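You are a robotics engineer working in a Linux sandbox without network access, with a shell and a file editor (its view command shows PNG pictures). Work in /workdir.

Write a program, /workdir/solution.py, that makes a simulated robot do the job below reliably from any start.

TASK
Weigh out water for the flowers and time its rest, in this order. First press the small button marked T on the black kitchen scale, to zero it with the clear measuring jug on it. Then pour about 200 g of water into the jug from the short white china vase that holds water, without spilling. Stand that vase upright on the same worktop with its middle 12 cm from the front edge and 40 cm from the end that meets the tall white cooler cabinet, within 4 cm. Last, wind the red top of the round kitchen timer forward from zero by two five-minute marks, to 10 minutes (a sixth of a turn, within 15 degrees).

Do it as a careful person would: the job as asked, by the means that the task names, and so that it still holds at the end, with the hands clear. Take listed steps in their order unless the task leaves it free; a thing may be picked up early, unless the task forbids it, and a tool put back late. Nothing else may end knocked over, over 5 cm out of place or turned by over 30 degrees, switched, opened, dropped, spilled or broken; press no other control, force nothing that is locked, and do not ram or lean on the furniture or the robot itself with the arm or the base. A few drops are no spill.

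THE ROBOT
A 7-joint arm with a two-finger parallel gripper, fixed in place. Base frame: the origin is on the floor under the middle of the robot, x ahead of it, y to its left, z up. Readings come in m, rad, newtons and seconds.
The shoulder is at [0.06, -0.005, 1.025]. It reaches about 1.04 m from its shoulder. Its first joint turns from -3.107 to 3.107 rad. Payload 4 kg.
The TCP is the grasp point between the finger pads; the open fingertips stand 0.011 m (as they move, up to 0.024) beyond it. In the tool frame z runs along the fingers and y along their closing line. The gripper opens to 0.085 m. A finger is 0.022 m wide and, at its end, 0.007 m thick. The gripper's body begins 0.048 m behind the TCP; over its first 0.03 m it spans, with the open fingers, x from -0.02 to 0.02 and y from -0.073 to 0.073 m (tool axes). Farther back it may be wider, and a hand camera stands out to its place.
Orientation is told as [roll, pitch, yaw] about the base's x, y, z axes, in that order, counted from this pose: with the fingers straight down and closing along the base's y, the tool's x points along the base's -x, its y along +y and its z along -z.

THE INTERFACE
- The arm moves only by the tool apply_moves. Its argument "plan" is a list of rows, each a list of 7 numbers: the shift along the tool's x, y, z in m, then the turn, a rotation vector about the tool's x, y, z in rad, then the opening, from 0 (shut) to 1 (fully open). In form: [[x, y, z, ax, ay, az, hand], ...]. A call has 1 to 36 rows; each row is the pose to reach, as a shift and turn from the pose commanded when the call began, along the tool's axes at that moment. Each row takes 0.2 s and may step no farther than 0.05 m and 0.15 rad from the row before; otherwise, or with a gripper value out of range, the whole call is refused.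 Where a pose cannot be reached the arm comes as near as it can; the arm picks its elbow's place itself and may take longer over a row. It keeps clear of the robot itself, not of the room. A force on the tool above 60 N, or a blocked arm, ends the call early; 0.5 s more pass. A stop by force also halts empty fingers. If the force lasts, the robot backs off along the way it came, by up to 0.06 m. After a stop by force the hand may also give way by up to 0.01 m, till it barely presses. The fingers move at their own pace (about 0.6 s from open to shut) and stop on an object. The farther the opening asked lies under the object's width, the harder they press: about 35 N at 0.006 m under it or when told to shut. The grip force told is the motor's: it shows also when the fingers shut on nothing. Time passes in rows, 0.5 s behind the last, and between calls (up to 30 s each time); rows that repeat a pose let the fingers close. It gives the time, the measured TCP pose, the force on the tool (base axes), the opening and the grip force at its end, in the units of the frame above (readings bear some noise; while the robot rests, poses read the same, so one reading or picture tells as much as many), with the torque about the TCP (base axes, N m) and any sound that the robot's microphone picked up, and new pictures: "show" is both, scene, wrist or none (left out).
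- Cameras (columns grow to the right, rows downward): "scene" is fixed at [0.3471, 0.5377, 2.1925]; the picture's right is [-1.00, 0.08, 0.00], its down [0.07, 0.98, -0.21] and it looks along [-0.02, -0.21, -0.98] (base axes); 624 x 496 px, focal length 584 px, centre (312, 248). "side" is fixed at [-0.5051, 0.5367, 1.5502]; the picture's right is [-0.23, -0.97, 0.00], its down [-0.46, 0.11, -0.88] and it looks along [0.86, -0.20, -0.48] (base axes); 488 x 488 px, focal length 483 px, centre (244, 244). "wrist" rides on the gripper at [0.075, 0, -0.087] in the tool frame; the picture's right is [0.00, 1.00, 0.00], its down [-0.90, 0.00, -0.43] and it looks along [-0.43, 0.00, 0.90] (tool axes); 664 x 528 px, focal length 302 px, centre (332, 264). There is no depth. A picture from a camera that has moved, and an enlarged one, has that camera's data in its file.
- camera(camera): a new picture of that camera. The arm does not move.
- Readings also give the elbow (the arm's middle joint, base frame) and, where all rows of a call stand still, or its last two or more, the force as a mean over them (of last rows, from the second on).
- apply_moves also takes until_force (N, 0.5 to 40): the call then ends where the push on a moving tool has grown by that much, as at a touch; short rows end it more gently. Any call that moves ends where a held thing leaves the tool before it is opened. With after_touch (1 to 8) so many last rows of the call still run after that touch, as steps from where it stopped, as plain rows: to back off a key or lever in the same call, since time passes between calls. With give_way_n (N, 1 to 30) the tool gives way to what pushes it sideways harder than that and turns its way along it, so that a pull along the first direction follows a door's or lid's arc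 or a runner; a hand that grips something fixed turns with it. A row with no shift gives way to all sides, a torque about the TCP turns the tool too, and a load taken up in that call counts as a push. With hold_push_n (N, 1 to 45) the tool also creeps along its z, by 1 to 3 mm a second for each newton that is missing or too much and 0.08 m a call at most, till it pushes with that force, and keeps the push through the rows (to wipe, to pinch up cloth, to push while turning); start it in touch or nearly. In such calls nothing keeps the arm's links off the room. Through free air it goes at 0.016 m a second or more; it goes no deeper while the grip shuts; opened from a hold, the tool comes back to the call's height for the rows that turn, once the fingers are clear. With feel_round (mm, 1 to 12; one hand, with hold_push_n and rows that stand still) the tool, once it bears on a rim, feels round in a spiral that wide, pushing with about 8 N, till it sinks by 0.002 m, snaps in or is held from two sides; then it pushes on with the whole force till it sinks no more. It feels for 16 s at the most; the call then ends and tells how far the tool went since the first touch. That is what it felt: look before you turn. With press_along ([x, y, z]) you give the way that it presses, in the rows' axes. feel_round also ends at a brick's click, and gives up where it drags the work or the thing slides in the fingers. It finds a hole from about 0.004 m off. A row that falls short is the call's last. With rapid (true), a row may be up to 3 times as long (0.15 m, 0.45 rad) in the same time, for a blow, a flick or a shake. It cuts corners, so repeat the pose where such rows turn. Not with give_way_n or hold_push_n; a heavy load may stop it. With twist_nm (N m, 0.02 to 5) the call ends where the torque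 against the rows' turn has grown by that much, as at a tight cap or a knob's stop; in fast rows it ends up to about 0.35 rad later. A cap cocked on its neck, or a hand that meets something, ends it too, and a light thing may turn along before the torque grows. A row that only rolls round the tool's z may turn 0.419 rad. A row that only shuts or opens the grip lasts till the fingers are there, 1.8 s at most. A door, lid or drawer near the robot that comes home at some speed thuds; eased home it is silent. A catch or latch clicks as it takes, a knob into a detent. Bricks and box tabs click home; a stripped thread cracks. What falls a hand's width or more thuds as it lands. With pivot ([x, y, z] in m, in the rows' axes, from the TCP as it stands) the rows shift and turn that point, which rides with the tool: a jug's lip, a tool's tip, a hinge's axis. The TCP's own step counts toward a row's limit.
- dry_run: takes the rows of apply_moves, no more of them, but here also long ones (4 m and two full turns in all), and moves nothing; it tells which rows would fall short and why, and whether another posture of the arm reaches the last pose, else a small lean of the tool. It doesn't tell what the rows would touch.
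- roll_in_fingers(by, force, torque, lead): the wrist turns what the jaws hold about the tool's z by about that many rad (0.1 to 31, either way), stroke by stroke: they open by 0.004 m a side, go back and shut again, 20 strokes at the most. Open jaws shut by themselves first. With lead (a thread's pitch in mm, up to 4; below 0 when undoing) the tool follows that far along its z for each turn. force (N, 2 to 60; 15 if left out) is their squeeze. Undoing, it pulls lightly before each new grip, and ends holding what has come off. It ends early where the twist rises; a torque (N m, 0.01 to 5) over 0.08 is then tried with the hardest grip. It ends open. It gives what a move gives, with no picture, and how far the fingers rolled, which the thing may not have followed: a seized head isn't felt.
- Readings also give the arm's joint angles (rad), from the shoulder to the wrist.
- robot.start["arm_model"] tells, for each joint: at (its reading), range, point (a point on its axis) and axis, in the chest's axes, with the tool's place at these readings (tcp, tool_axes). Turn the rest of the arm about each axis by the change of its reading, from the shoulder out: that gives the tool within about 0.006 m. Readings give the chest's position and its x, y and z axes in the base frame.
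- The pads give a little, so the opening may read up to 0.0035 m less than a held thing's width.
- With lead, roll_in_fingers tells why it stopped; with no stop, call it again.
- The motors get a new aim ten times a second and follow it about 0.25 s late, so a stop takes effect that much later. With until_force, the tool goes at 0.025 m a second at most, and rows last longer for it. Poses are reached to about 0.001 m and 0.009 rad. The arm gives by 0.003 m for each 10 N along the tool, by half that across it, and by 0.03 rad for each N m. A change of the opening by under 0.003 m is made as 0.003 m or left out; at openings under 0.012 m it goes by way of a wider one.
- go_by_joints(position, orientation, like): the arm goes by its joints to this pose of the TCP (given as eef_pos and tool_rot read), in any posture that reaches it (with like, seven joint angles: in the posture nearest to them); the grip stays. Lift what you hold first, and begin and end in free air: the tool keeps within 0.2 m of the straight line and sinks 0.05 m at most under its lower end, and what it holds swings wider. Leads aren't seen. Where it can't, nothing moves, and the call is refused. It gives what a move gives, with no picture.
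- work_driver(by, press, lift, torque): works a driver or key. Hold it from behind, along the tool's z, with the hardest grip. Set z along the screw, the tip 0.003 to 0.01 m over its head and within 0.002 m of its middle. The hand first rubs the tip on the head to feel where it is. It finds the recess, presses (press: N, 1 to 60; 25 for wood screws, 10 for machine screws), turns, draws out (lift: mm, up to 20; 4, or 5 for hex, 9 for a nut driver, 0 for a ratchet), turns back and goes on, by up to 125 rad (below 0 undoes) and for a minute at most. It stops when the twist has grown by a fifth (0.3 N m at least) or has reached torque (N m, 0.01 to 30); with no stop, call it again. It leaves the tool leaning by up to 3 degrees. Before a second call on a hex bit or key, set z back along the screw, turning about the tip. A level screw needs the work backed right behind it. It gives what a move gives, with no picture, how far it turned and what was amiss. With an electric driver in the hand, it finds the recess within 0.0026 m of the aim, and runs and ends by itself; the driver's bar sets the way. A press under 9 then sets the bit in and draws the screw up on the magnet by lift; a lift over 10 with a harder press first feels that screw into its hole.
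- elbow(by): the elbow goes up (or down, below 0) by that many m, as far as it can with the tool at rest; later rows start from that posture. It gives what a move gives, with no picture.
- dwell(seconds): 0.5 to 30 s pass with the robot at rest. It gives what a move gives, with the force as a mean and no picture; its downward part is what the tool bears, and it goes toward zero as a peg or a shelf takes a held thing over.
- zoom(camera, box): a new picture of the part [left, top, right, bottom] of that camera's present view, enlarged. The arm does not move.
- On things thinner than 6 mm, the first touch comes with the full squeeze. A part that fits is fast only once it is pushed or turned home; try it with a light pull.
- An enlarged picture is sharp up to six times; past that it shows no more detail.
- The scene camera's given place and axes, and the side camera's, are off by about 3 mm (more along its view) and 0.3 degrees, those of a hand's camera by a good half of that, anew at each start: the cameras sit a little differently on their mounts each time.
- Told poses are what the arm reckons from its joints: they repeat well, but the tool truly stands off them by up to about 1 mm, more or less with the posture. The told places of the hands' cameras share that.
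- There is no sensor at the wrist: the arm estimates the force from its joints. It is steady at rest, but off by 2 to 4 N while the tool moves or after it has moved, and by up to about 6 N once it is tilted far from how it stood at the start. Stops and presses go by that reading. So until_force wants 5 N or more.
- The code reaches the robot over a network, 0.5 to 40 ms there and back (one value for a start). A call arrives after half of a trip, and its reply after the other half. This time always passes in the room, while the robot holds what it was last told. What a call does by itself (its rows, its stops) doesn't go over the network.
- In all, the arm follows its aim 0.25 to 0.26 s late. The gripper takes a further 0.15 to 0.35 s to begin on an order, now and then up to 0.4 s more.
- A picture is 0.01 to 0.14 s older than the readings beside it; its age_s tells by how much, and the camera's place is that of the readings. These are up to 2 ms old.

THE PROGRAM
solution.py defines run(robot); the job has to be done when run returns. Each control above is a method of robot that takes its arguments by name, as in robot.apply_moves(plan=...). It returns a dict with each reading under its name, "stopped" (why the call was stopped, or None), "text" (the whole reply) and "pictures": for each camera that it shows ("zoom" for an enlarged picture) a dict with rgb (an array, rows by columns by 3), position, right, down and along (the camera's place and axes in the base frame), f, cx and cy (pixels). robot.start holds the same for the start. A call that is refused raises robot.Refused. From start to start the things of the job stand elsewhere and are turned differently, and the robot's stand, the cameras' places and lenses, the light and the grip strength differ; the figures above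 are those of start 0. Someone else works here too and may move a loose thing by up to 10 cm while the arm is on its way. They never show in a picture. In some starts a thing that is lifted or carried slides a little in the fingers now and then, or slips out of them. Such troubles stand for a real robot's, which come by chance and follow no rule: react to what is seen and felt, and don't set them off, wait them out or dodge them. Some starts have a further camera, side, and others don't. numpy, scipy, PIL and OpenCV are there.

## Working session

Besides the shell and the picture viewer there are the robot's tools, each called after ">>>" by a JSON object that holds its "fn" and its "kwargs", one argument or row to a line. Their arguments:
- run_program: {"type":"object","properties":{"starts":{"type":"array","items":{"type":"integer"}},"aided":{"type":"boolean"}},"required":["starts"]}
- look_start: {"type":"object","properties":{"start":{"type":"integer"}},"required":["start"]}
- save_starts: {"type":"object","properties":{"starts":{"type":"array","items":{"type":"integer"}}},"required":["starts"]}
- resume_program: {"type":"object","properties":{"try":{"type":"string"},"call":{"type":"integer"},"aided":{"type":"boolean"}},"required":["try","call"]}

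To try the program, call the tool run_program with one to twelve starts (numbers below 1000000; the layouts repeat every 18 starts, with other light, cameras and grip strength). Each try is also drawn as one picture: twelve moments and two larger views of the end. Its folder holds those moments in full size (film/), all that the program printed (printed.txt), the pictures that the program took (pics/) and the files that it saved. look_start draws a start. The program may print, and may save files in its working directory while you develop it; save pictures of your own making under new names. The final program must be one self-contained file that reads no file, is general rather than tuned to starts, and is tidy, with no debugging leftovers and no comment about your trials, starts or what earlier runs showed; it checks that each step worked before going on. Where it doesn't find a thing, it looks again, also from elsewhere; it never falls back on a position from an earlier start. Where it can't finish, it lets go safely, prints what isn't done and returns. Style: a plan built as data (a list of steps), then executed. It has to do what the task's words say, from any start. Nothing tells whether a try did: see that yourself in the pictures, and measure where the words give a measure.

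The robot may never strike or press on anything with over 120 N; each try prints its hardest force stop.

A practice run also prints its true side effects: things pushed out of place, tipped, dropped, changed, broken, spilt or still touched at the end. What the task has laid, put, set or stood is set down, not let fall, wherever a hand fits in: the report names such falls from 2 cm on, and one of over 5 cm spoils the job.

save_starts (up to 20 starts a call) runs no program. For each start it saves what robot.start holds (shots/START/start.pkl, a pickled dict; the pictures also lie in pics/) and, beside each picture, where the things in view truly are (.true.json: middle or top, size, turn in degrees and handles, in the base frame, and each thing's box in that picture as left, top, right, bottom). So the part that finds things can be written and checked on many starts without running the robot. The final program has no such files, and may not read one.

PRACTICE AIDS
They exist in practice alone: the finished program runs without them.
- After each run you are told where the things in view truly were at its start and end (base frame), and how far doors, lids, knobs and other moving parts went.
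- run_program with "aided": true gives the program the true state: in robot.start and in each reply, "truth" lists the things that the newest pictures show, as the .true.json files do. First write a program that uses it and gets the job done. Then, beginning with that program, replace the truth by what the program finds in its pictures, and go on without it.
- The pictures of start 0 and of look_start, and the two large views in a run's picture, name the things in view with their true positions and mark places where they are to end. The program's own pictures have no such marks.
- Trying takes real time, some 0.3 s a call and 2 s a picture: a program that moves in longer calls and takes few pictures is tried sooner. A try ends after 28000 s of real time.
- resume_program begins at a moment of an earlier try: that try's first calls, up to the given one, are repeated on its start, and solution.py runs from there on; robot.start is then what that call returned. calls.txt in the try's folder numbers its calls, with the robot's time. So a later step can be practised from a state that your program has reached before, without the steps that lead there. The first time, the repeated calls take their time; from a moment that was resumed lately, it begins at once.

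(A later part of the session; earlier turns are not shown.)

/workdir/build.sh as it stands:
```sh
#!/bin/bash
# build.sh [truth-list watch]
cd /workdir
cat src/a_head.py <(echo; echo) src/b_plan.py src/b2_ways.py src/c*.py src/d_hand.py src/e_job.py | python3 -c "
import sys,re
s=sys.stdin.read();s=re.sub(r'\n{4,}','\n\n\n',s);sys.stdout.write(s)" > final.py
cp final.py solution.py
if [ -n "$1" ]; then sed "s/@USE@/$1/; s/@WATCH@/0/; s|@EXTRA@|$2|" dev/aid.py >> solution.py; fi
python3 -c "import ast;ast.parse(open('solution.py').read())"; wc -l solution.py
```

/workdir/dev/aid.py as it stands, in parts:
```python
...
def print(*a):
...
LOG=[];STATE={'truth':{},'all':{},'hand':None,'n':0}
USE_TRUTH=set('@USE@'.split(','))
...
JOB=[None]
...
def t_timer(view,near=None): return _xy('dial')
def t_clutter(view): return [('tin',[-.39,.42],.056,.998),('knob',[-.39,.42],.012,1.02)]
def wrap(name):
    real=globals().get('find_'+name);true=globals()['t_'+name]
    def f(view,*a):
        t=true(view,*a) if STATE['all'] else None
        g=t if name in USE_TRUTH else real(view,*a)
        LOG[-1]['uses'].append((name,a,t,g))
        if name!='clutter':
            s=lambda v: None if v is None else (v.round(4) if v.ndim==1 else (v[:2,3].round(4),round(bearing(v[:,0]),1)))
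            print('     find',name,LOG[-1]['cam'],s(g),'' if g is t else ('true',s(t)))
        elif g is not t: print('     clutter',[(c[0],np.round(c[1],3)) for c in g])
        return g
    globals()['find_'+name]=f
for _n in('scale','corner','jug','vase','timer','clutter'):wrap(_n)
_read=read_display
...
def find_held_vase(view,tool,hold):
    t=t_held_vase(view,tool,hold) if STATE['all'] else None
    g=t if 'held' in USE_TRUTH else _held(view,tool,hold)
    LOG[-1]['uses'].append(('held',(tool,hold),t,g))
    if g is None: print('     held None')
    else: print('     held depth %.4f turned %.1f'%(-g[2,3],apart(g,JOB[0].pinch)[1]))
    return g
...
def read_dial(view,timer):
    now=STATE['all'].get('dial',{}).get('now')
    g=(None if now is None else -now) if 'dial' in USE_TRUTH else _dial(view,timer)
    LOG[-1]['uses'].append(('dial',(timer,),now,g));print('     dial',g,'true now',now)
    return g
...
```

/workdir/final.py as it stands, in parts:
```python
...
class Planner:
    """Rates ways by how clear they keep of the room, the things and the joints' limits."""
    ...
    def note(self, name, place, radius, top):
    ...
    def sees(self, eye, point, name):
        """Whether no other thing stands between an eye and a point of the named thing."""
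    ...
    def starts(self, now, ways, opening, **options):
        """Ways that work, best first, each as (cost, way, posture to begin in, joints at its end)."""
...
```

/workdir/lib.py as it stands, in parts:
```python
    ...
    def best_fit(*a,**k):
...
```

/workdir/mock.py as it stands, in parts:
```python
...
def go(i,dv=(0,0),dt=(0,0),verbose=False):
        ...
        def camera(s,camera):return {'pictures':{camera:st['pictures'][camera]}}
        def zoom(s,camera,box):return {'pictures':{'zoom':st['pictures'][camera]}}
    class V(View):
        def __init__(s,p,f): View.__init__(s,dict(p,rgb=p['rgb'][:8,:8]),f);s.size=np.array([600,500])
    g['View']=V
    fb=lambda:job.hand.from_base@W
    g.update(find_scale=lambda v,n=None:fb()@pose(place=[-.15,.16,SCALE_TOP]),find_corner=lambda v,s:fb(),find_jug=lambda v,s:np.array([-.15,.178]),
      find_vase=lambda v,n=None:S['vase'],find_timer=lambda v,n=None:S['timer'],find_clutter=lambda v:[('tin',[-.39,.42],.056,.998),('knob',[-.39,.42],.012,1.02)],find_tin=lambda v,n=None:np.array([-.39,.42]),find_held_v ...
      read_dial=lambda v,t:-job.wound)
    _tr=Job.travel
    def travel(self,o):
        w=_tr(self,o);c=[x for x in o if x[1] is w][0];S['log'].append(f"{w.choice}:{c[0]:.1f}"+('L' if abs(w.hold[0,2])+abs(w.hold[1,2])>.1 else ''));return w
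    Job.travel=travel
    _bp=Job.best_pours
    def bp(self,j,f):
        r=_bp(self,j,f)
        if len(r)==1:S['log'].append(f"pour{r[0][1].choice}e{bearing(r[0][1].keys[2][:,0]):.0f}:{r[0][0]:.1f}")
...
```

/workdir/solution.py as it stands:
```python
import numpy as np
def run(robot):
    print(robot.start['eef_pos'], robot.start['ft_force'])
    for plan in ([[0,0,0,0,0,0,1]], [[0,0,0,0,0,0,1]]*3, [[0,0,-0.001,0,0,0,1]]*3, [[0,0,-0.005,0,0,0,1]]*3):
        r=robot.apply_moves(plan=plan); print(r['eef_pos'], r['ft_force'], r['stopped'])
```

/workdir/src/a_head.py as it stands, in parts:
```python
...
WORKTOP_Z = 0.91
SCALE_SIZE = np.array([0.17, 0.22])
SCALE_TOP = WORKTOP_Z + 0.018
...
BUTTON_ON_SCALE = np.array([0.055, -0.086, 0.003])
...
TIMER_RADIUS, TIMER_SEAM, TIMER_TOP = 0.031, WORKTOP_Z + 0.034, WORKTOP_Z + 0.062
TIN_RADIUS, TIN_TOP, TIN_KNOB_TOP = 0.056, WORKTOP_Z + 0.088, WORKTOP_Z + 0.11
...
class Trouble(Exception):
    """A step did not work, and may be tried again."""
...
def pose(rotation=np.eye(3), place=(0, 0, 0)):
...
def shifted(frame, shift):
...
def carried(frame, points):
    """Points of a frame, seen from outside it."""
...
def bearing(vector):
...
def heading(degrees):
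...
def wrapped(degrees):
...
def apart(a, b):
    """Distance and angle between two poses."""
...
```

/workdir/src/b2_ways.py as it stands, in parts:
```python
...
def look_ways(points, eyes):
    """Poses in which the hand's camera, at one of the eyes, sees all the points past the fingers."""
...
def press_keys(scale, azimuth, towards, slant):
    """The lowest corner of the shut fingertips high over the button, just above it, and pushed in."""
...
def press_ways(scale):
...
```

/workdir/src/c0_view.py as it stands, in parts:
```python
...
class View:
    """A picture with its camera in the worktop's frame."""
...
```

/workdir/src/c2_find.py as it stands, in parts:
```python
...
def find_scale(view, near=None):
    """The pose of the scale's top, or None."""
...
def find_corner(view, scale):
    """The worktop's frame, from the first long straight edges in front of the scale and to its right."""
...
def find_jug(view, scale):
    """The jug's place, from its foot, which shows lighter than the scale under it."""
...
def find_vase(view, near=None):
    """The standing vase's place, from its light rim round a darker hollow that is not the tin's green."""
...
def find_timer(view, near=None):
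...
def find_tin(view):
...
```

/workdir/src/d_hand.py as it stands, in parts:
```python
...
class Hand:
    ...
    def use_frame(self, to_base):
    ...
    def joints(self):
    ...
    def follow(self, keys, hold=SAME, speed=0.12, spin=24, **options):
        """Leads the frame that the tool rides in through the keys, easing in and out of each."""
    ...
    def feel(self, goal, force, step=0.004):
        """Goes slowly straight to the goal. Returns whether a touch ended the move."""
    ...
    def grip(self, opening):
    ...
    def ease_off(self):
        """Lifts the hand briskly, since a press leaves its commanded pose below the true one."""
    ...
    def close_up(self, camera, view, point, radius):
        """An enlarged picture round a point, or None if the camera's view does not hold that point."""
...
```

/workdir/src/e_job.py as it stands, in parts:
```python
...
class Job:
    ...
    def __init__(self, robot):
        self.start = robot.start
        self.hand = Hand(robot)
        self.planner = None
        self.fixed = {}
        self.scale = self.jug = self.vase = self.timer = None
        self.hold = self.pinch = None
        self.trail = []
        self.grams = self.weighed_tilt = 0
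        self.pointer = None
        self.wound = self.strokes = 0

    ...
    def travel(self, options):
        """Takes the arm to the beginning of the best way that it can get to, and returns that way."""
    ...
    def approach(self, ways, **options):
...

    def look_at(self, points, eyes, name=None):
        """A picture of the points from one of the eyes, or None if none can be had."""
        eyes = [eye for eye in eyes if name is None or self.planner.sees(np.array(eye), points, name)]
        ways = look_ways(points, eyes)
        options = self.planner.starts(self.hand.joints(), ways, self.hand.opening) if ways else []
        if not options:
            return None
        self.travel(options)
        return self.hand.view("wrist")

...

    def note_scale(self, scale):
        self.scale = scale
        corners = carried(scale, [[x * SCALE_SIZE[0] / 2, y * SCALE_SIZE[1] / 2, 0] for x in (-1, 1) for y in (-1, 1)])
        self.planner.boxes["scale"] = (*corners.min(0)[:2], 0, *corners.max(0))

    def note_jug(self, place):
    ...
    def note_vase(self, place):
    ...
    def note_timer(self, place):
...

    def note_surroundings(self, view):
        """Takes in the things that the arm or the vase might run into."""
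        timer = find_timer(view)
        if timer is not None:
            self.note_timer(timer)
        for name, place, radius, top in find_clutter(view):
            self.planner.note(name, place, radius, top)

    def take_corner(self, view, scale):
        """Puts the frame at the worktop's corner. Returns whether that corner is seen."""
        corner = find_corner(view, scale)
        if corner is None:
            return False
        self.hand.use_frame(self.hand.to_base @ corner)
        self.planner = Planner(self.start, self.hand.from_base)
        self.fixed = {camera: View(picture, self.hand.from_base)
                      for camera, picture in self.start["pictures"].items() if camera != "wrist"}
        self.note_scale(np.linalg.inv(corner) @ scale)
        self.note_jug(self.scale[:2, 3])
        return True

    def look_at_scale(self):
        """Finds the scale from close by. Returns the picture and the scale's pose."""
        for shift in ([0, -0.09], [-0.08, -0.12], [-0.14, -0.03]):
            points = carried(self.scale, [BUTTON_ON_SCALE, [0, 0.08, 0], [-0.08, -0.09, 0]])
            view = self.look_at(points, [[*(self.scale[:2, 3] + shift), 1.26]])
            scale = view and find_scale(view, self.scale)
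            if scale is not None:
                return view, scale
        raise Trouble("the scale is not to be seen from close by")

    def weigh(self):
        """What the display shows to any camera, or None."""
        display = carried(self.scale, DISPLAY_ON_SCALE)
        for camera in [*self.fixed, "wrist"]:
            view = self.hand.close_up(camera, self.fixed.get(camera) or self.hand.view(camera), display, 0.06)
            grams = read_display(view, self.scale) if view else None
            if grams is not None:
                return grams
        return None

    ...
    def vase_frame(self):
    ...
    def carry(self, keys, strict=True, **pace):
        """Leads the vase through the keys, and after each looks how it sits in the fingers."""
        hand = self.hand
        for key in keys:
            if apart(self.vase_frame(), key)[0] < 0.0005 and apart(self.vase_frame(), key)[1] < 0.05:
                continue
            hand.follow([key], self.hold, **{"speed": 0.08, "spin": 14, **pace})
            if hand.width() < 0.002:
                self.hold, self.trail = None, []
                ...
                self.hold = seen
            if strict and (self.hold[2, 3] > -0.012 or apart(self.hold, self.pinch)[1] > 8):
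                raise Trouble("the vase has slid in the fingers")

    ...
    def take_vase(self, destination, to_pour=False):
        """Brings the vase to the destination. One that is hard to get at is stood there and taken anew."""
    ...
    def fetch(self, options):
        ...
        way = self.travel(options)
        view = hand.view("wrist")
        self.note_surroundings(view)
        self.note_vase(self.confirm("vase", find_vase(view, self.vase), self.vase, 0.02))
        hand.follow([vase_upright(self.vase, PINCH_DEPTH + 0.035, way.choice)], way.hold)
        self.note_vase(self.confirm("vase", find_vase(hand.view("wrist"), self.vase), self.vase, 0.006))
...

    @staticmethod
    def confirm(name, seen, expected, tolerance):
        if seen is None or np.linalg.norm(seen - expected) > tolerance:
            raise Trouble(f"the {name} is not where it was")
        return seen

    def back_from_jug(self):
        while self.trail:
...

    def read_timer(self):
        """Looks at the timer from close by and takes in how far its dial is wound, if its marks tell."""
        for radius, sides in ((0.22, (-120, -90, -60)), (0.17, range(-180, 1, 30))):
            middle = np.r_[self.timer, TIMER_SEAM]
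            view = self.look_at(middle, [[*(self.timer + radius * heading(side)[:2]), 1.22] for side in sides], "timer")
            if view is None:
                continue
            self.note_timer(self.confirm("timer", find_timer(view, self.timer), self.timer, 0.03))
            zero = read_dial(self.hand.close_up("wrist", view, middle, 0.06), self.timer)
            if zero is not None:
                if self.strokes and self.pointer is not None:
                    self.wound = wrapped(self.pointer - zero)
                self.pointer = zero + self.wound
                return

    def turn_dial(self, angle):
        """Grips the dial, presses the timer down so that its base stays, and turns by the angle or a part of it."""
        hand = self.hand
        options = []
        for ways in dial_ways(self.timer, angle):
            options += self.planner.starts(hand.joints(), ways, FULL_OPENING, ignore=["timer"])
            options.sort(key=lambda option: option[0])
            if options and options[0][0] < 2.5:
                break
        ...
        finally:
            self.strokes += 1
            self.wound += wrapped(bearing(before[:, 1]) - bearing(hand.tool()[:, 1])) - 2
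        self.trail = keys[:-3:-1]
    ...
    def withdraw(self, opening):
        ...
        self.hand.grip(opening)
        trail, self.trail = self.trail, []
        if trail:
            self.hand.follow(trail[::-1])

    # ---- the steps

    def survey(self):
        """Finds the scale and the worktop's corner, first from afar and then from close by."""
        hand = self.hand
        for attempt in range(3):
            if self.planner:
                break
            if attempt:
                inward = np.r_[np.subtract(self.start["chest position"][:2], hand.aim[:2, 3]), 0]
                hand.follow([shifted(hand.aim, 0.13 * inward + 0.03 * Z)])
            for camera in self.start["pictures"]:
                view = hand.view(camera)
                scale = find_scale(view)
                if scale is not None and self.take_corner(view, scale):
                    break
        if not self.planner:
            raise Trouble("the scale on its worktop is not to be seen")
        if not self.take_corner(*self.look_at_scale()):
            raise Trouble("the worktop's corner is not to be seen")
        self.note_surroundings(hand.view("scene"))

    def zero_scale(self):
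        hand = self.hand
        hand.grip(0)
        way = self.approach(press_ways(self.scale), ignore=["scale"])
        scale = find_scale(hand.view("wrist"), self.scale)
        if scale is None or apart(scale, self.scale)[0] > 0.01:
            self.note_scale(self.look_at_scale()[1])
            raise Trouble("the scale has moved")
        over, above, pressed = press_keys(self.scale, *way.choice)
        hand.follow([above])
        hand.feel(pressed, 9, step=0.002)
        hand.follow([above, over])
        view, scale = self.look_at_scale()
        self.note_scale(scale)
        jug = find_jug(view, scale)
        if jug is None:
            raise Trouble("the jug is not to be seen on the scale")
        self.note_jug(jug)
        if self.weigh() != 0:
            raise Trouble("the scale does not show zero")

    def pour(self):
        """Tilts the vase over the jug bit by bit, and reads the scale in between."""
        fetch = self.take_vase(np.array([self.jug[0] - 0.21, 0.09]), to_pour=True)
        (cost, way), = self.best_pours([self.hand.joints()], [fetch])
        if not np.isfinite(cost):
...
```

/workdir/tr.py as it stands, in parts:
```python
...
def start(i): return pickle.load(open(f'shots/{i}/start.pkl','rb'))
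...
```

```bash
cd /workdir && python3 - <<'EOF'
f='src/e_job.py'
s=open(f).read()
def between(a,b,new):
    global s
    i=s.index(a);j=s.index(b,i);s=s[:i]+new+s[j:]
def sub(a,b):
    global s
    assert s.count(a)==1,(a,s.count(a));s=s.replace(a,b)
sub("self.wound = self.strokes = 0","self.wound = 0")
between("    def look_at(self","    def note_scale",'''    def look_at(self, points, eyes):
        """A picture of the points from one of the eyes, or None if none can be had."""
        ways = look_ways(points, eyes)
        options = self.planner.starts(self.hand.joints(), ways, self.hand.opening) if ways else []
        if not options:
            return None
        self.travel(options)
        return self.hand.view("wrist")

    def views(self):
        """Pictures of the worktop: from the hand at one place after another, then from the fixed cameras."""
        for x in (-0.55, -0.7, -0.35):
            points = [[x + side, y, WORKTOP_Z] for side in (-0.17, 0.17) for y in (0.17, 0.47)]
            view = self.look_at(points, [[x + shift, y, 1.32] for shift in (-0.05, 0.05) for y in (0.05, 0.15)])
            if view:
                yield view
        for camera in self.fixed:
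            yield self.hand.view(camera)

    def seek(self, name, find):
        for view in self.views():
            self.note_surroundings(view)
            place = find(view)
            if place is not None:
                return place
        raise Trouble(f"the {name} is not to be seen")

    @staticmethod
    def confirm(name, seen, expected, tolerance):
        if seen is None or np.linalg.norm(seen - expected) > tolerance:
            raise Trouble(f"the {name} is not where it was")
        return seen

''')
between("    def note_surroundings","    def weigh",'''    def note_surroundings(self, view):
        """Takes in the things that the arm or the vase might run into."""
        timer, tin = find_timer(view), find_tin(view)
        if timer is not None:
            self.note_timer(timer)
        if tin is not None:
            self.planner.note("tin", tin, TIN_RADIUS, TIN_TOP)
            self.planner.note("tin knob", tin, 0.012, TIN_KNOB_TOP)

    def take_frame(self, corner, scale):
        """Puts the frame at the worktop's corner."""
        self.hand.use_frame(self.hand.to_base @ corner)
        self.planner = Planner(self.start, self.hand.from_base)
        self.fixed = {camera: View(picture, self.hand.from_base)
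                      for camera, picture in self.start["pictures"].items() if camera != "wrist"}
        self.note_scale(np.linalg.inv(corner) @ scale)
        self.note_jug(self.scale[:2, 3])

    def scale_views(self):
        """Pictures of the scale from close by, from one side after another, each with the scale's pose."""
        for shift in ([0, -0.09], [-0.08, -0.12], [-0.14, -0.03]):
            points = carried(self.scale, [BUTTON_ON_SCALE, [0, 0.08, 0], [-0.08, -0.09, 0]])
            view = self.look_at(points, [[*(self.scale[:2, 3] + shift), 1.26]])
            scale = view and find_scale(view, self.scale)
            if scale is not None:
                yield view, scale

    def look_at_jug(self):
        for view, scale in self.scale_views():
            self.note_scale(scale)
            jug = find_jug(view, scale)
            if jug is not None:
                return self.note_jug(jug)
        raise Trouble("the jug is not to be seen on the scale")

    def check_jug(self):
        """Makes sure that the jug is where it was, or else that the scale is and shows the same."""
        jug = find_jug(self.hand.view("wrist"), self.scale)
        if jug is not None and np.linalg.norm(jug - self.jug) < 0.02:
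            return
        if jug is not None or self.weigh() is None:
            self.jug = None
            raise Trouble("the jug is not where it was")

''')
sub('''            if grams is not None:
                return grams
        return None''','''            if grams is not None and grams > self.grams - 10:
                return grams
        return None''')
sub('''            if apart(self.vase_frame(), key)[0] < 0.0005 and apart(self.vase_frame(), key)[1] < 0.05:
''','''            if np.less(apart(self.vase_frame(), key), (0.0005, 0.05)).all():
''')
sub("self.hold[2, 3] > -0.012 or apart(self.hold, self.pinch)[1] > 8","self.hold[2, 3] > -0.006 or apart(self.hold, self.pinch)[1] > 12")
sub('''        view = hand.view("wrist")
        self.note_surroundings(view)
        self.note_vase(self.confirm("vase", find_vase(view, self.vase), self.vase, 0.02))
''','''        self.note_vase(self.confirm("vase", find_vase(hand.view("wrist"), self.vase), self.vase, 0.02))
''')
between('''    @staticmethod
    def confirm(name, seen, expected, tolerance):
        if seen is None or np.linalg.norm(seen - expected) > tolerance:
            raise Trouble(f"the {name} is not where it was")
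        return seen

    def back_from_jug''',"    def back_from_jug","")
between("    def read_timer","    def turn_dial",'''    def read_timer(self):
        """Looks at the timer from one side after another, until its marks tell how far the dial is wound."""
        for radius, sides in ((0.22, (-105, -90, -75)), (0.22, (-135, -120)), (0.22, (-60, -45)),
                              (0.17, range(-180, 1, 30))):
            middle = np.r_[self.timer, TIMER_SEAM]
            eyes = [np.r_[self.timer + radius * heading(side)[:2], 1.22] for side in sides]
            view = self.look_at(middle, [eye for eye in eyes if self.planner.sees(eye, middle, "timer")])
            if view is None:
                continue
            self.note_timer(self.confirm("timer", find_timer(view, self.timer), self.timer, 0.03))
            view = self.hand.close_up("wrist", view, middle, 0.06)
            timer = find_timer(view, self.timer)
            zero, pointer = (None, None) if timer is None else read_dial(view, timer)
            if zero is None:
                continue
            if pointer is None:
                pointer = zero + self.wound if self.pointer is None or not self.wound else self.pointer
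            if -10 < wrapped(pointer - zero) < self.wound + 25:
                self.pointer, self.wound = pointer, wrapped(pointer - zero)
                return
        print("The timer's marks can't be read; going by how far the hand has turned.")

''')
sub("            self.strokes += 1\n","")
sub('''        trail, self.trail = self.trail, []
        if trail:
            self.hand.follow(trail[::-1])''','''        trail, self.trail = self.trail, []
        if trail:
            self.hand.ease_off()
            self.hand.follow(trail[::-1])''')
between("    def survey","    def pour",'''    def survey(self):
        """Finds the scale and the worktop's corner, first from afar and then from close by."""
        hand = self.hand
        for camera in self.start["pictures"]:
            view = hand.view(camera)
            scale = find_scale(view)
            if scale is not None:
                break
        else:
            inward = np.r_[np.subtract(self.start["chest position"][:2], self.hand.reading["eef_pos"][:2]), 0]
            hand.follow([shifted(hand.aim, hand.from_base[:3, :3] @ (0.13 * inward + 0.03 * Z))])
            raise Trouble("the scale is not to be seen")
        corner = find_corner(view, scale)
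        if corner is None:
            # Until the corner is seen, the room is taken to begin just beyond the scale.
            corner = scale @ pose(place=[SCALE_SIZE[0] / 2 + 0.05, -SCALE_SIZE[1] / 2 - 0.05, -SCALE_TOP])
        self.take_frame(corner, scale)
        for view, scale in self.scale_views():
            corner = find_corner(view, scale)
            if corner is not None:
                return self.take_frame(corner, scale)
        raise Trouble("the worktop's corner is not to be seen")

    def zero_scale(self):
        """Presses the button with the shut fingertips, and reads the display."""
        hand = self.hand
        hand.grip(0)
        way = self.approach(press_ways(self.scale), ignore=["scale"])
        scale = find_scale(hand.view("wrist"), self.scale)
        if scale is None or apart(scale, self.scale)[0] > 0.01:
            self.look_at_jug()
            raise Trouble("the scale is not where it was")
        over, above, pressed = press_keys(self.scale, *way.choice)
        hand.follow([above])
        hand.feel(pressed, 9, step=0.002)
        hand.follow([above, over])
        self.look_at_jug()
        if self.weigh() != 0:
            raise Trouble("the scale does not show zero")

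''')
sub('''        fetch = self.take_vase(np.array([self.jug[0] - 0.21, 0.09]), to_pour=True)
''','''        if self.jug is None:
            self.look_at_jug()
        fetch = self.take_vase(np.array([self.jug[0] - 0.21, 0.09]), to_pour=True)
        self.check_jug()
''')
open(f,'w').write(s)

f='dev/aid.py';s=open(f).read()
sub("def t_clutter(view): return [('tin',[-.39,.42],.056,.998),('knob',[-.39,.42],.012,1.02)]","def t_tin(view): return np.array([-.39,.42])")
sub("'timer','clutter')","'timer','tin')")
sub("        g=t if name in USE_TRUTH else real(view,*a)\n","        SC.clear();g=t if name in USE_TRUTH else real(view,*a)\n")
between("        if name!='clutter':","        return g\n    globals()",'''        s=lambda v: None if v is None else (v.round(4) if v.ndim==1 else (v[:2,3].round(4),round(bearing(v[:,0]),1)))
        err='' if g is None or t is None else 'err %.1f'%(1000*np.linalg.norm(g-t if g.ndim==1 else g[:2,3]-t[:2,3]))
        print('     find',name,LOG[-1]['cam'],'near' if a else '',s(g),'' if g is t else ('true',s(t)),err,np.round(SC[-2:],2))
''')
sub("def wrap(name):","SC=[];_bf=best_fit\ndef best_fit(*a,**k):\n    r=_bf(*a,**k);SC.append(r[1]);return r\ndef wrap(name):")
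sub("g=(None if now is None else -now) if","g=(None if now is None else -now,None) if")
sub("else: print('     held depth %.4f turned %.1f'%(-g[2,3],apart(g,JOB[0].pinch)[1]))","else: print('     held depth %.4f turned %.1f'%(-g[2,3],apart(g,JOB[0].pinch)[1]),np.round(SC[-1:],2))")
open(f,'w').write(s)
f='mock.py';s=open(f).read()
sub("read_dial=lambda v,t:-job.wound","read_dial=lambda v,t:(-job.wound,None)")
open(f,'w').write(s)
EOF
./build.sh && OMP_NUM_THREADS=1 timeout 550 python3 mock.py
```

```text
1369 solution.py
1 [0 0] [0 0] 153s cpu 12 0.7 (0, 90, 40):1.6 0.7 1.1 -60:4.7 pour(40, 0)e0:3.4 1.2 1.5 (192, 0, 62, 0, 0):0.4 1.4 [] 
0 [0 0] [0 0] 158s cpu 12 1.1 (180, 90, 40):1.7 0.9 1.0 0:3.7 pour(40, 0)e0:3.1 1.1 0.5 (108, 30, 62, 0, 0):1.3 0.5 [] 
2 [0 0] [0 0] 160s cpu 10 0.8 (0, 90, 40):1.6 0.7 1.1 -60:6.1L pour(40, 0)e0:3.3 1.2 0.6 (132, 15, 62, 0, 0):0.8 0.8 [] 
3 [0 0] [0 0] 158s cpu 15 0.8 (0, 90, 40):1.6 0.7 1.0 -30:2.3 pour(40, 0)e0:1.5 1.1 0.7 (108, 45, np.int64(62), 0, 25):2.0 0.6 [] 
4 [0 0] [0 0] 153s cpu 12 0.7 (0, 90, 40):1.6 0.7 1.0 0:3.5 pour(40, 0)e0:2.9 1.1 0.6 (120, 15, 62, 0, 0):0.8 0.8 [] 
5 [0 0] [0 0] 158s cpu 12 1.0 (0, 90, 40):1.6 0.7 1.0 30:3.2 pour(40, 0)e0:2.3 1.0 1.1 (168, 0, 62, 0, 0):0.6 1.0 [] 
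6 [0 0] [0 0] 169s cpu 11 1.3 (0, 90, 40):1.6 0.7 1.0 -60:2.7 pour(40, 0)e0:1.9 1.0 0.5 (108, 15, 62, 0, 0):1.0 0.8 [] 
7 [0 0] [0 0] 153s cpu 12 1.3 (0, 90, 40):1.6 0.7 0.9 -30:4.1 pour(40, 0)e0:3.5 0.8 0.4 (120, 15, 62, 0, 0):0.9 0.6 [] 
8 [0 0] [0 0] 156s cpu 17 0.8 (0, 90, 40):1.6 0.7 1.3 -60:4.9 pour(40, 0)e0:4.1 1.4 0.5 (84, 15, np.int64(62), 0.1, 10):1.6 0.7 [] 
9 [0 0] [0 0] 165s cpu 18 0.8 (0, 90, 40):1.6 0.7 1.0 -90:5.5L pour(40, 0)e0:1.4 1.0 0.6 (36, 0, np.int64(62), 0, 25):1.1 0.6 [] 
10 [0 0] [0 0] 158s cpu 11 1.2 (270, 90, 40):1.7 0.8 1.3 0:2.7 pour(40, 0)e0:2.2 1.4 0.5 (84, 30, 62, 0, 0):2.4 0.6 [] 
11 [0 0] [0 0] 151s cpu 12 0.7 (0, 90, 40):1.6 0.7 1.0 -30:4.1 pour(40, 0)e0:3.5 1.1 0.8 (180, 0, 62, 0, 0):0.5 0.9 [] 
12 [0 0] [0 0] 158s cpu 11 0.8 (0, 90, 40):1.6 0.7 0.9 -120:3.2 pour(40, 0)e0:1.9 0.9 0.4 (132, 15, 62, 0, 0):0.6 0.4 [] 
13 [0 0] [0 0] 149s cpu 16 0.8 (0, 90, 40):1.7 0.7 1.1 -30:4.4 pour(40, 0)e0:3.5 1.1 0.5 (108, 15, np.int64(62), 0.1, 10):0.9 0.5 [] 
15 [0 0] [0 0] 175s cpu 14 1.0 (180, 90, 40):1.7 0.9 1.0 -60:2.3 pour(40, 0)e0:1.5 1.1 0.7 (120, 58, np.int64(62), 0, 0):2.5 0.6 [] 
14 [0 0] [0 0] 189s cpu 39 1.2 (270, 60, 40):1.9 1.1 0.9 0:4.5L pour(52, 0)e0:2.9 0.9 0.4 (36, 58, np.int64(23), 0.1, 10):6.2 0.6 (36, 58, np.float64(23.0), 0.1, 10):5.2 0.8 (24, 58, np.float64(20.000000001164494), 0, 25):4.1 0.9 [] 
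16 [0 0] [0 0] 139s cpu 12 0.8 (180, 90, 40):1.7 0.9 0.9 -30:3.9 pour(40, 0)e0:3.4 0.9 0.4 (84, 30, 62, 0, 0):0.9 0.5 [] 
17 [0 0] [0 0] 157s cpu 10 1.1 (180, 90, 40):1.7 0.9 1.0 -30:2.5 pour(40, 0)e0:1.7 1.1 0.9 (228, 0, 62, 0, 0):0.5 1.1 [] 
```

```bash
cd /workdir && ./build.sh none
```

```text
1479 solution.py
```

>>> {"fn": "run_program", "kwargs": {
  "starts": [3,14,100],
  "aided": true
}}

```text
start 3: the program ran to its end; ended at 215 s after 105 calls; force stops 0; side effects: none; picture: runs/014_start3/film.png
truly, at the start (base frame, m): kitchen scale tare button middle [0.544, 0.098, 0.929], slid to -0.0 (shut 0.0, open 0.002); china posy vase middle [0.288, 0.472, 0.99], turned -32.0 degrees; measuring jug middle [0.568, 0.221, 1.0], turned 135.0 degrees; right sink unit worktop top [0.509, 0.464, 0.91], turned -45.0 degrees; dial middle [0.317, 0.793, 0.958], turned to 0.0 degrees (shut 0.0, open 355.0); kitchen scale middle [0.566, 0.198, 0.919], turned -45.0 degrees; kettle lid middle [0.806, 0.399, 1.125], turned to -0.0 degrees (shut 0.0, open 82.0); kettle middle [0.779, 0.392, 1.024], turned -165.0 degrees; top sink unit drawer middle [0.504, 0.379, 0.787], slid to 0.0 (shut 0.0, open 0.475)
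truly, at the end (base frame, m): kitchen scale tare button middle [0.544, 0.098, 0.929], slid to -0.0 (shut 0.0, open 0.002); china posy vase middle [0.358, 0.345, 0.99], turned -3.0 degrees; measuring jug middle [0.568, 0.221, 1.0], turned 135.0 degrees; right sink unit worktop top [0.509, 0.464, 0.91], turned -45.0 degrees; dial middle [0.317, 0.795, 0.958], turned to 62.7 degrees (shut 0.0, open 355.0); teaspoon middle [0.304, 0.686, 0.917], turned 135.0 degrees; kitchen timer middle [0.317, 0.795, 0.927], turned -63.0 degrees; vase cupboard light button middle [0.278, 0.759, 1.406], slid to -0.0 (shut 0.0, open 0.002); sponge middle [0.467, 0.721, 0.926]; lid middle [0.58, 0.552, 0.998], turned -45.0 degrees; flower food tin middle [0.58, 0.552, 0.95], turned -45.0 degrees
truly, parts that move: kitchen scale tare button slides from 0 (shut) to 2 (open) mm: -0 at the start, -0 to 2 on the way, -0 at the end; dial turns from 0 (shut) to 355 (open) degrees: 0 at the start, 0 to 64.1 on the way, 62.7 at the end; kettle lid turns from 0 (shut) to 82 (open) degrees: -0 at the start, -0 to -0 on the way, -0 at the end; top sink unit drawer slides from 0 (shut) to 475 (open) mm: 0 at the start, 0 to 0 on the way, 0 at the end; vase cupboard light button slides from 0 (shut) to 2 (open) mm: -0 at the start, -0 to -0 on the way, -0 at the end; tap lever turns from 0 (shut) to 40 (open) degrees: -0 at the start, -0 to -0 on the way, -0 at the end; tap spout turns from 0 (shut) to 60 (open) degrees: 0 at the start, 0 to 0 on the way, 0 at the end
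Could not find the scale on its worktop: the scale is not to be seen.
The scale shows 200 g.
The vase stands 0.2 cm from its place.
The timer's dial is wound by 61 degrees.
The job is done.

start 14: the program ran to its end; ended at 282 s after 150 calls; force stops 0; side effects: none; picture: runs/014_start14/film.png
truly, at the start (base frame, m): kitchen scale tare button middle [0.715, 0.354, 0.929], slid to -0.0 (shut 0.0, open 0.002); china posy vase middle [0.301, 0.398, 0.99], turned -141.0 degrees; measuring jug middle [0.645, 0.458, 1.0], turned -180.0 degrees; right sink unit worktop top [0.432, 0.588, 0.91], turned 0.0 degrees; dial middle [0.322, 0.78, 0.958], turned to 0.0 degrees (shut 0.0, open 355.0)
truly, at the end (base frame, m): kitchen scale tare button middle [0.715, 0.354, 0.929], slid to -0.0 (shut 0.0, open 0.002); china posy vase middle [0.411, 0.395, 0.99], turned -141.0 degrees; measuring jug middle [0.645, 0.458, 1.0], turned -180.0 degrees; right sink unit worktop top [0.432, 0.588, 0.91], turned 0.0 degrees; dial middle [0.324, 0.783, 0.958], turned to 55.0 degrees (shut 0.0, open 355.0); lid middle [0.42, 0.7, 0.998], turned 0.0 degrees; flower food tin middle [0.42, 0.7, 0.95], turned 0.0 degrees; sponge middle [0.22, 0.74, 0.926]; kitchen timer middle [0.324, 0.783, 0.927], turned 89.0 degrees; teaspoon middle [0.13, 0.6, 0.917], turned -180.0 degrees; kettle switch middle [0.578, 0.756, 0.948], turned to 0.0 degrees (shut 0.0, open 14.0); top sink unit drawer middle [0.489, 0.525, 0.787], slid to 0.0 (shut 0.0, open 0.475); kettle base plug middle [0.545, 0.886, 1.08], turned 0.0 degrees; kitchen scale middle [0.66, 0.44, 0.919], turned 0.0 degrees; kettle lid middle [0.688, 0.752, 1.125], turned to -0.0 degrees (shut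 0.0, open 82.0); kettle middle [0.673, 0.728, 1.024], turned -120.0 degrees
truly, parts that move: kitchen scale tare button slides from 0 (shut) to 2 (open) mm: -0 at the start, -0 to 2 on the way, -0 at the end; dial turns from 0 (shut) to 355 (open) degrees: 0 at the start, 0 to 56.6 on the way, 55 at the end; kettle lid turns from 0 (shut) to 82 (open) degrees: -0 at the start, -0 to -0 on the way, -0 at the end; top sink unit drawer slides from 0 (shut) to 475 (open) mm: 0 at the start, 0 to 0 on the way, 0 at the end; second sink unit drawer slides from 0 (shut) to 475 (open) mm: 0 at the start, 0 to 0 on the way, 0 at the end; kettle switch turns from 0 (shut) to 14 (open) degrees: 0 at the start, 0 to 0 on the way, 0 at the end; tap lever turns from 0 (shut) to 40 (open) degrees: -0 at the start, -0 to -0 on the way, -0 at the end; tap spout turns from 0 (shut) to 60 (open) degrees: 0 at the start, 0 to 0 on the way, 0 at the end
The scale shows 208 g.
The vase stands 0.4 cm from its place.
The timer's dial is wound by 59 degrees.
The job is done.

start 100: the program ran to its end; ended at 205 s after 113 calls; force stops 0; side effects: none; picture: runs/014_start100/film.png
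truly, at the start (base frame, m): kitchen scale tare button middle [0.544, 0.169, 0.929], slid to -0.0 (shut 0.0, open 0.002); china posy vase middle [0.29, 0.492, 0.99], turned 168.0 degrees; measuring jug middle [0.568, 0.292, 1.0], turned 135.0 degrees; right sink unit worktop top [0.509, 0.534, 0.91], turned -45.0 degrees; dial middle [0.537, 0.508, 0.958], turned to 0.0 degrees (shut 0.0, open 355.0); kitchen scale middle [0.566, 0.269, 0.919], turned -45.0 degrees
truly, at the end (base frame, m): kitchen scale tare button middle [0.544, 0.169, 0.929], slid to -0.0 (shut 0.0, open 0.002); china posy vase middle [0.363, 0.417, 0.99], turned 171.0 degrees; measuring jug middle [0.568, 0.292, 1.0], turned 135.0 degrees; right sink unit worktop top [0.509, 0.534, 0.91], turned -45.0 degrees; dial middle [0.541, 0.508, 0.958], turned to 59.0 degrees (shut 0.0, open 355.0); kitchen timer middle [0.541, 0.508, 0.927], turned -136.0 degrees; lid middle [0.58, 0.622, 0.998], turned -45.0 degrees; kitchen scale middle [0.566, 0.269, 0.919], turned -45.0 degrees; flower food tin middle [0.58, 0.622, 0.95], turned -45.0 degrees; kettle lid middle [0.806, 0.47, 1.125], turned to -0.0 degrees (shut 0.0, open 82.0); kettle middle [0.779, 0.463, 1.024], turned -165.0 degrees; kettle switch middle [0.731, 0.55, 0.948], turned to 0.0 degrees (shut 0.0, open 14.0); top sink unit drawer middle [0.504, 0.45, 0.787], slid to 0.0 (shut 0.0, open 0.475); kettle base plug middle [0.799, 0.665, 1.08], turned -45.0 degrees; kettle base middle [0.809, 0.471, 0.921], turned -165.0 degrees; sponge middle [0.467, 0.792, 0.926]
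truly, parts that move: kitchen scale tare button slides from 0 (shut) to 2 (open) mm: -0 at the start, -0 to 1.7 on the way, -0 at the end; dial turns from 0 (shut) to 355 (open) degrees: 0 at the start, 0 to 60.7 on the way, 59 at the end; kettle lid turns from 0 (shut) to 82 (open) degrees: -0 at the start, -0 to -0 on the way, -0 at the end; top sink unit drawer slides from 0 (shut) to 475 (open) mm: 0 at the start, 0 to 0 on the way, 0 at the end; kettle switch turns from 0 (shut) to 14 (open) degrees: 0 at the start, 0 to 0 on the way, 0 at the end; second sink unit drawer slides from 0 (shut) to 475 (open) mm: 0 at the start, 0 to 0 on the way, 0 at the end
The scale shows 203 g.
The vase stands 0.1 cm from its place.
The timer's dial is wound by 62 degrees.
The job is done.
```

```bash
cd /workdir && cat > sm.sh <<'EOF'
#!/bin/bash
# compact view of a trace
for r in "$@"; do echo "== $r"; grep -vE "^  #|in hand|pours " runs/$r/trace.txt | sed -E 's/array//g; s/np\.(float|int)64//g; s/ planned q.*//; s/ +/ /g' | awk '/^ held/{h=h" "$3"/"$5;next} /^ display/{d=d" "substr($2,1,2)":"$3;next} {if(h){print " held"h;h=""} if(d){print " disp"d;d=""} print}' | cut -c1-230; done
EOF
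chmod +x sm.sh; ./sm.sh 014_start3 014_start14
```

```text
== 014_start3
 find scale scene None ('true', (([0.566, 0.198]), (-45.0))) [0.41 0.31]
 find scale wrist None ('true', (([0.566, 0.198]), (-45.0))) [0.36 0.32]
 find scale side None ('true', (([0.566, 0.198]), (-45.0))) [0.06 0.03]
Could not find the scale on its worktop: the scale is not to be seen.
 find scale scene (([0.5616, 0.1967]), (-45.0)) ('true', (([0.566, 0.198]), (-45.0))) err 4.6 [0.34 0.26]
 find corner scene near None ('true', (([ 0.5589, -0.0212]), (-45.0))) []
 way None cost 0.77 own 0.59 of 62
 find scale wrist near (([-0.1353, 0.1653]), (0.0)) ('true', (([-0.1328, 0.1641]), (0.0))) err 2.8 [0.94 0.9 ]
 find corner wrist near (([0.0169, 0.0042]), (0.3)) ('true', (([0.0172, 0.0041]), (0.0))) err 0.2 []
 way (0, 90, 40) cost 1.58 own 0.80 of 140
 find scale wrist near (([-0.1508, 0.1628]), (-0.4)) ('true', (([-0.1491, 0.1605]), (-0.2))) err 2.9 [0.86 0.78]
 way None cost 0.68 own 0.59 of 72
 find scale wrist near (([-0.1518, 0.1621]), (-0.2)) ('true', (([-0.1491, 0.1605]), (-0.2))) err 3.1 [0.94 0.88]
 find jug wrist near [-0.1518 0.1791] ('true', ([-0.1489, 0.1782])) err 3.0 [0.78]
 disp sc:None si:0
 way None cost 0.99 own 0.66 of 16
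 find timer wrist [-0.7412 0.4022] ('true', ([-0.7448, 0.4078])) err 6.7 [0.98 0.81]
 find tin wrist [-0.3849 0.4228] ('true', ([-0.39, 0.42])) err 5.8 [0.66 0.42]
 find vase wrist [-0.537 0.1566] ('true', ([-0.5394, 0.1594])) err 3.7 [0.79]
 way -30 cost 2.27 own 0.25 of 18
 find vase wrist near [-0.5412 0.163 ] ('true', ([-0.5394, 0.1594])) err 4.0 [0.79]
 find vase wrist near [-0.5406 0.1634] ('true', ([-0.5394, 0.1594])) err 4.2 [0.83]
 held 0.0303/1.6 0.0302/2.2 0.0307/1.0
 find jug wrist near [-0.1488 0.1811] ('true', ([-0.1489, 0.1782])) err 2.9 [0.45]
 held 0.0307/2.0 0.0302/2.0 0.0320/2.0 0.0313/1.8 0.0273/2.0 0.0288/1.6 0.0270/1.6 0.0265/1.6 0.0265/1.8 0.0307/1.6 0.0275/1.7 0.0293/1.0
 disp sc:0 sc:0 sc:0 sc:0 sc:54 sc:143 sc:194 sc:202 sc:200
The scale shows 200 g.
 held 0.0307/0.8
 find vase wrist near [-0.4024 0.1196] ('true', ([-0.4003, 0.1185])) err 2.4 [0.88]
The vase stands 0.2 cm from its place.
 way None cost 1.06 own 0.66 of 14
 find timer wrist [-0.7409 0.4023] ('true', ([-0.7448, 0.4078])) err 6.8 [0.98 0.8 ]
 find tin wrist [-0.3844 0.4228] ('true', ([-0.39, 0.42])) err 6.3 [0.66 0.42]
 find timer wrist [-0.7409 0.4023] ('true', ([-0.7448, 0.4078])) err 6.8 [0.98 0.8 ]
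 way None cost 0.72 own 0.27 of 101
 find timer wrist near [-0.7467 0.4109] ('true', ([-0.7448, 0.4078])) err 3.6 [0.98 0.95]
 find timer wrist near [-0.7466 0.4102] ('true', ([-0.7448, 0.4078])) err 3.0 [0.98 0.98]
 dial ((-107.47819303593329), (-109.06319303593428)) true now 0.0
 way (120, 58, (63.585000000001), 0, 25) cost 2.08 own 1.16 of 23
 find timer wrist near [-0.7451 0.4057] ('true', ([-0.7448, 0.4078])) err 2.1 [0.98 0.97]
 find timer wrist near [-0.7451 0.4068] ('true', ([-0.7448, 0.4078])) err 1.1 [0.98 0.98]
 way None cost 0.51 own 0.27 of 105
 find timer wrist near [-0.7485 0.4121] ('true', ([-0.7462, 0.4092])) err 3.7 [0.98 0.95]
 find timer wrist near [-0.7482 0.4121] ('true', ([-0.7462, 0.4092])) err 3.5 [0.98 0.98]
 dial ((-169.93123050521245), (-109.00923050521344)) true now 62.7
The timer's dial is wound by 61 degrees.
The job is done.
== 014_start14
 find scale scene (([0.6598, 0.4411]), (-0.2)) ('true', (([0.66, 0.44]), (0.0))) err 1.1 [0.28 0.24]
 find corner scene near (([0.8077, 0.2762]), (-0.2)) ('true', (([0.81, 0.28]), (0.0))) err 4.5 []
 way None cost 1.25 own 0.87 of 22
 find scale wrist near (([-0.1479, 0.1635]), (0.4)) ('true', (([-0.1482, 0.1634]), (0.2))) err 0.3 [0.94 0.86]
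 find corner wrist near (([0.0034, 0.0013]), (0.1)) ('true', (([0.0023, 0.0038]), (0.2))) err 2.7 []
 way (270, 60, 40) cost 1.88 own 0.80 of 74
 find scale wrist near (([-0.1504, 0.1607]), (0.0)) ('true', (([-0.1512, 0.1623]), (0.1))) err 1.8 [0.81 0.66]
 way None cost 1.14 own 0.87 of 24
 find scale wrist near (([-0.1512, 0.162 ]), (0.3)) ('true', (([-0.1512, 0.1623]), (0.1))) err 0.3 [0.93 0.84]
 find jug wrist near [-0.1512 0.18 ] ('true', ([-0.1512, 0.1804])) err 0.4 [0.84]
 disp sc:None si:0
 way None cost 0.89 own 0.65 of 27
 find timer wrist [-0.4904 0.5025] ('true', ([-0.4895, 0.502 ])) err 1.0 [0.97 0.78]
 find tin wrist [-0.3887 0.4289] ('true', ([-0.39, 0.42])) err 9.0 [0.67 0.46]
 find vase wrist [-0.5086 0.1196] ('true', ([-0.5102, 0.12 ])) err 1.7 [0.9]
 way 0 cost 4.40 own 1.35 of 26
 find vase wrist near [-0.5106 0.1192] ('true', ([-0.5102, 0.12 ])) err 0.9 [0.83]
 find vase wrist near [-0.5102 0.1202] ('true', ([-0.5102, 0.12 ])) err 0.2 [0.83]
 held 0.0325/1.6 0.0325/1.6 0.0330/1.8
 find jug wrist near [-0.1502 0.182 ] ('true', ([-0.1512, 0.1804])) err 1.9 [0.64]
 held 0.0325/2.0 0.0325/2.2 0.0255/2.0 0.0280/1.0 0.0258/2.0 0.0270/0.8 0.0255/2.1 0.0247/2.2 0.0318/2.1 0.0320/2.7 0.0325/3.1 0.0273/2.3
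 disp sc:0 sc:0 sc:71 sc:163 sc:170 sc:173 sc:168 sc:188 sc:193 sc:194 sc:194 sc:205 sc:208
The scale shows 208 g.
 held 0.0331/3.1 0.0333/3.1
 find vase wrist near [-0.4008 0.116 ] ('true', ([-0.4002, 0.1171])) err 1.3 [0.81]
The vase stands 0.4 cm from its place.
 way None cost 0.89 own 0.65 of 28
 find timer wrist [-0.4904 0.5025] ('true', ([-0.4895, 0.502 ])) err 1.0 [0.97 0.78]
 find tin wrist [-0.3887 0.4293] ('true', ([-0.39, 0.42])) err 9.4 [0.67 0.47]
 find timer wrist [-0.4904 0.5025] ('true', ([-0.4895, 0.502 ])) err 1.0 [0.97 0.78]
 way None cost 0.43 own 0.27 of 119
 find timer wrist near [-0.4903 0.5007] ('true', ([-0.4895, 0.502 ])) err 1.6 [0.97 0.88]
 find timer wrist near [-0.4897 0.5007] ('true', ([-0.4895, 0.502 ])) err 1.3 [0.98 0.96]
 dial ((-356.3880707296762), None) true now 0.0
 way (36, 58, (23.0), 0.1, 10) cost 5.93 own 2.33 of 42
 find timer wrist near [-0.4905 0.5009] ('true', ([-0.4895, 0.502 ])) err 1.5 [0.97 0.88]
 find timer wrist near [-0.4905 0.501 ] ('true', ([-0.4895, 0.502 ])) err 1.5 [0.97 0.95]
 way None cost 0.65 own 0.27 of 119
 find timer wrist near [-0.4892 0.5031] ('true', ([-0.4885, 0.5031])) err 0.7 [0.98 0.88]
 find timer wrist near [-0.4893 0.5028] ('true', ([-0.4885, 0.5031])) err 0.8 [0.98 0.96]
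 dial ((-378.6752527106694), None) true now 19.9
 way (36, 58, (23.0), 0.1, 10) cost 4.96 own 1.66 of 63
 find timer wrist near [-0.4896 0.5017] ('true', ([-0.4885, 0.5031])) err 1.7 [0.97 0.87]
 find timer wrist near [-0.4898 0.5023] ('true', ([-0.4885, 0.5031])) err 1.5 [0.97 0.95]
 way None cost 0.83 own 0.39 of 120
 find timer wrist near [-0.4887 0.5025] ('true', ([-0.4885, 0.5031])) err 0.6 [0.97 0.88]
 find timer wrist near [-0.4887 0.5023] ('true', ([-0.4885, 0.5031])) err 0.8 [0.98 0.96]
 dial ((-397.779930892739), None) true now 38.4
 way (36, 58, (20.608139836937198), 0, 0) cost 4.35 own 1.16 of 35
 find timer wrist near [-0.4891 0.5022] ('true', ([-0.4885, 0.5031])) err 1.0 [0.97 0.91]
 find timer wrist near [-0.4895 0.5023] ('true', ([-0.4885, 0.5031])) err 1.3 [0.97 0.95]
 way None cost 0.85 own 0.39 of 120
 find timer wrist near [-0.4882 0.5041] ('true', ([-0.4875, 0.5051])) err 1.2 [0.97 0.88]
 find timer wrist near [-0.4884 0.5034] ('true', ([-0.4875, 0.5051])) err 1.9 [0.98 0.96]
 dial ((-415.7327662271579), None) true now 55.0
The timer's dial is wound by 59 degrees.
The job is done.
```

```bash
cd /workdir && grep -A75 "find jug wrist near \[-0.1502" runs/014_start14/trace.txt | sed -E 's/ F \[.*//' | cut -c1-110 | tail -52
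```

```text
     in hand [-0.0007  0.0012  0.0007] tilt 72 cmd 73.9 [1.047, 1.223]
     held depth 0.0270 turned 0.8 [1.29]
  #53 dwell t=99.6 tcp [-0.101  0.18   1.191] w 0.0055
     display scene 163
  #55 dwell t=102.6 tcp [-0.101  0.179  1.191] w 0.0055
     display scene 170
  #57 dwell t=105.6 tcp [-0.101  0.18   1.191] w 0.0055
     display scene 173
  #59 dwell t=108.5 tcp [-0.101  0.179  1.191] w 0.0055
     display scene 168
  #61 apply_moves t=110.3 tcp [-0.104  0.18   1.19 ] w 0.0055
     in hand [0.     0.0015 0.0012] tilt 74 cmd 75.5 [1.05, 1.222]
     held depth 0.0255 turned 2.1 [1.33]
  #63 dwell t=113.1 tcp [-0.104  0.18   1.19 ] w 0.0055
     display scene 188
  #65 dwell t=116.1 tcp [-0.104  0.18   1.19 ] w 0.0055
     display scene 193
  #67 dwell t=119.1 tcp [-0.104  0.18   1.19 ] w 0.0055
     display scene 194
  #69 apply_moves t=120.3 tcp [-0.104  0.18   1.19 ] w 0.0055
     in hand [0.0001 0.0013 0.0012] tilt 74 cmd 75.5 [1.05, 1.222]
     held depth 0.0247 turned 2.2 [1.36]
  #71 dwell t=123.2 tcp [-0.104  0.18   1.19 ] w 0.0055
     display scene 194
  #73 apply_moves t=124.4 tcp [-0.104  0.18   1.19 ] w 0.0055
     in hand [-0.0009  0.0014  0.0009] tilt 75 cmd 76.2 [1.05, 1.221]
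     held depth 0.0318 turned 2.1 [1.32]
  #75 dwell t=127.3 tcp [-0.104  0.18   1.19 ] w 0.0055
     display scene 205
  #77 apply_moves t=130.8 tcp [-0.07  0.18  1.2 ] w 0.0055
     in hand [-0.0007  0.0013  0.0013] tilt 51 cmd 52.3 [1.033, 1.237]
     held depth 0.0320 turned 2.7 [1.21]
  #79 apply_moves t=134.6 tcp [-0.07   0.046  1.198] w 0.0055
     in hand [-0.      0.0019  0.0011] tilt 50 cmd 52.0 [1.032, 1.236]
     held depth 0.0325 turned 3.1 [1.34]
  #81 apply_moves t=140.7 tcp [-0.317  0.09   1.073] w 0.006
     in hand [-0.0004  0.0016  0.0012] tilt 1 cmd 2.0 [0.943, 1.105]
     held depth 0.0273 turned 2.3 [1.39]
     display scene 208
The scale shows 208 g.
  #84 apply_moves t=142.9 tcp [-0.356  0.12   1.073] w 0.006
     in hand [-0.0005  0.0024  0.0014] tilt 2 cmd 2.5 [0.942, 1.106]
     held depth 0.0331 turned 3.1 [1.51]
  #86 apply_moves t=143.9 tcp [-0.356  0.119  1.072] w 0.006
     in hand [0.0003 0.0023 0.0009] tilt 2 cmd 3.2 [0.941, 1.106]
     held depth 0.0333 turned 3.1 [1.54]
  #88 apply_moves t=148.7 tcp [-0.355  0.119  1.04 ] w 0.006
  #89 apply_moves t=150.2 tcp [-0.356  0.12   1.04 ] w 0.0129
  #90 apply_moves t=151.3 tcp [-0.356  0.12   1.04 ] w 0.0361
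  #91 apply_moves t=153.8 tcp [-0.356  0.119  1.125] w 0.0361
     find vase wrist near [-0.4008  0.116 ] ('true', array([-0.4002,  0.1171])) err 1.3 [0.81]
The vase stands 0.4 cm from its place.
```

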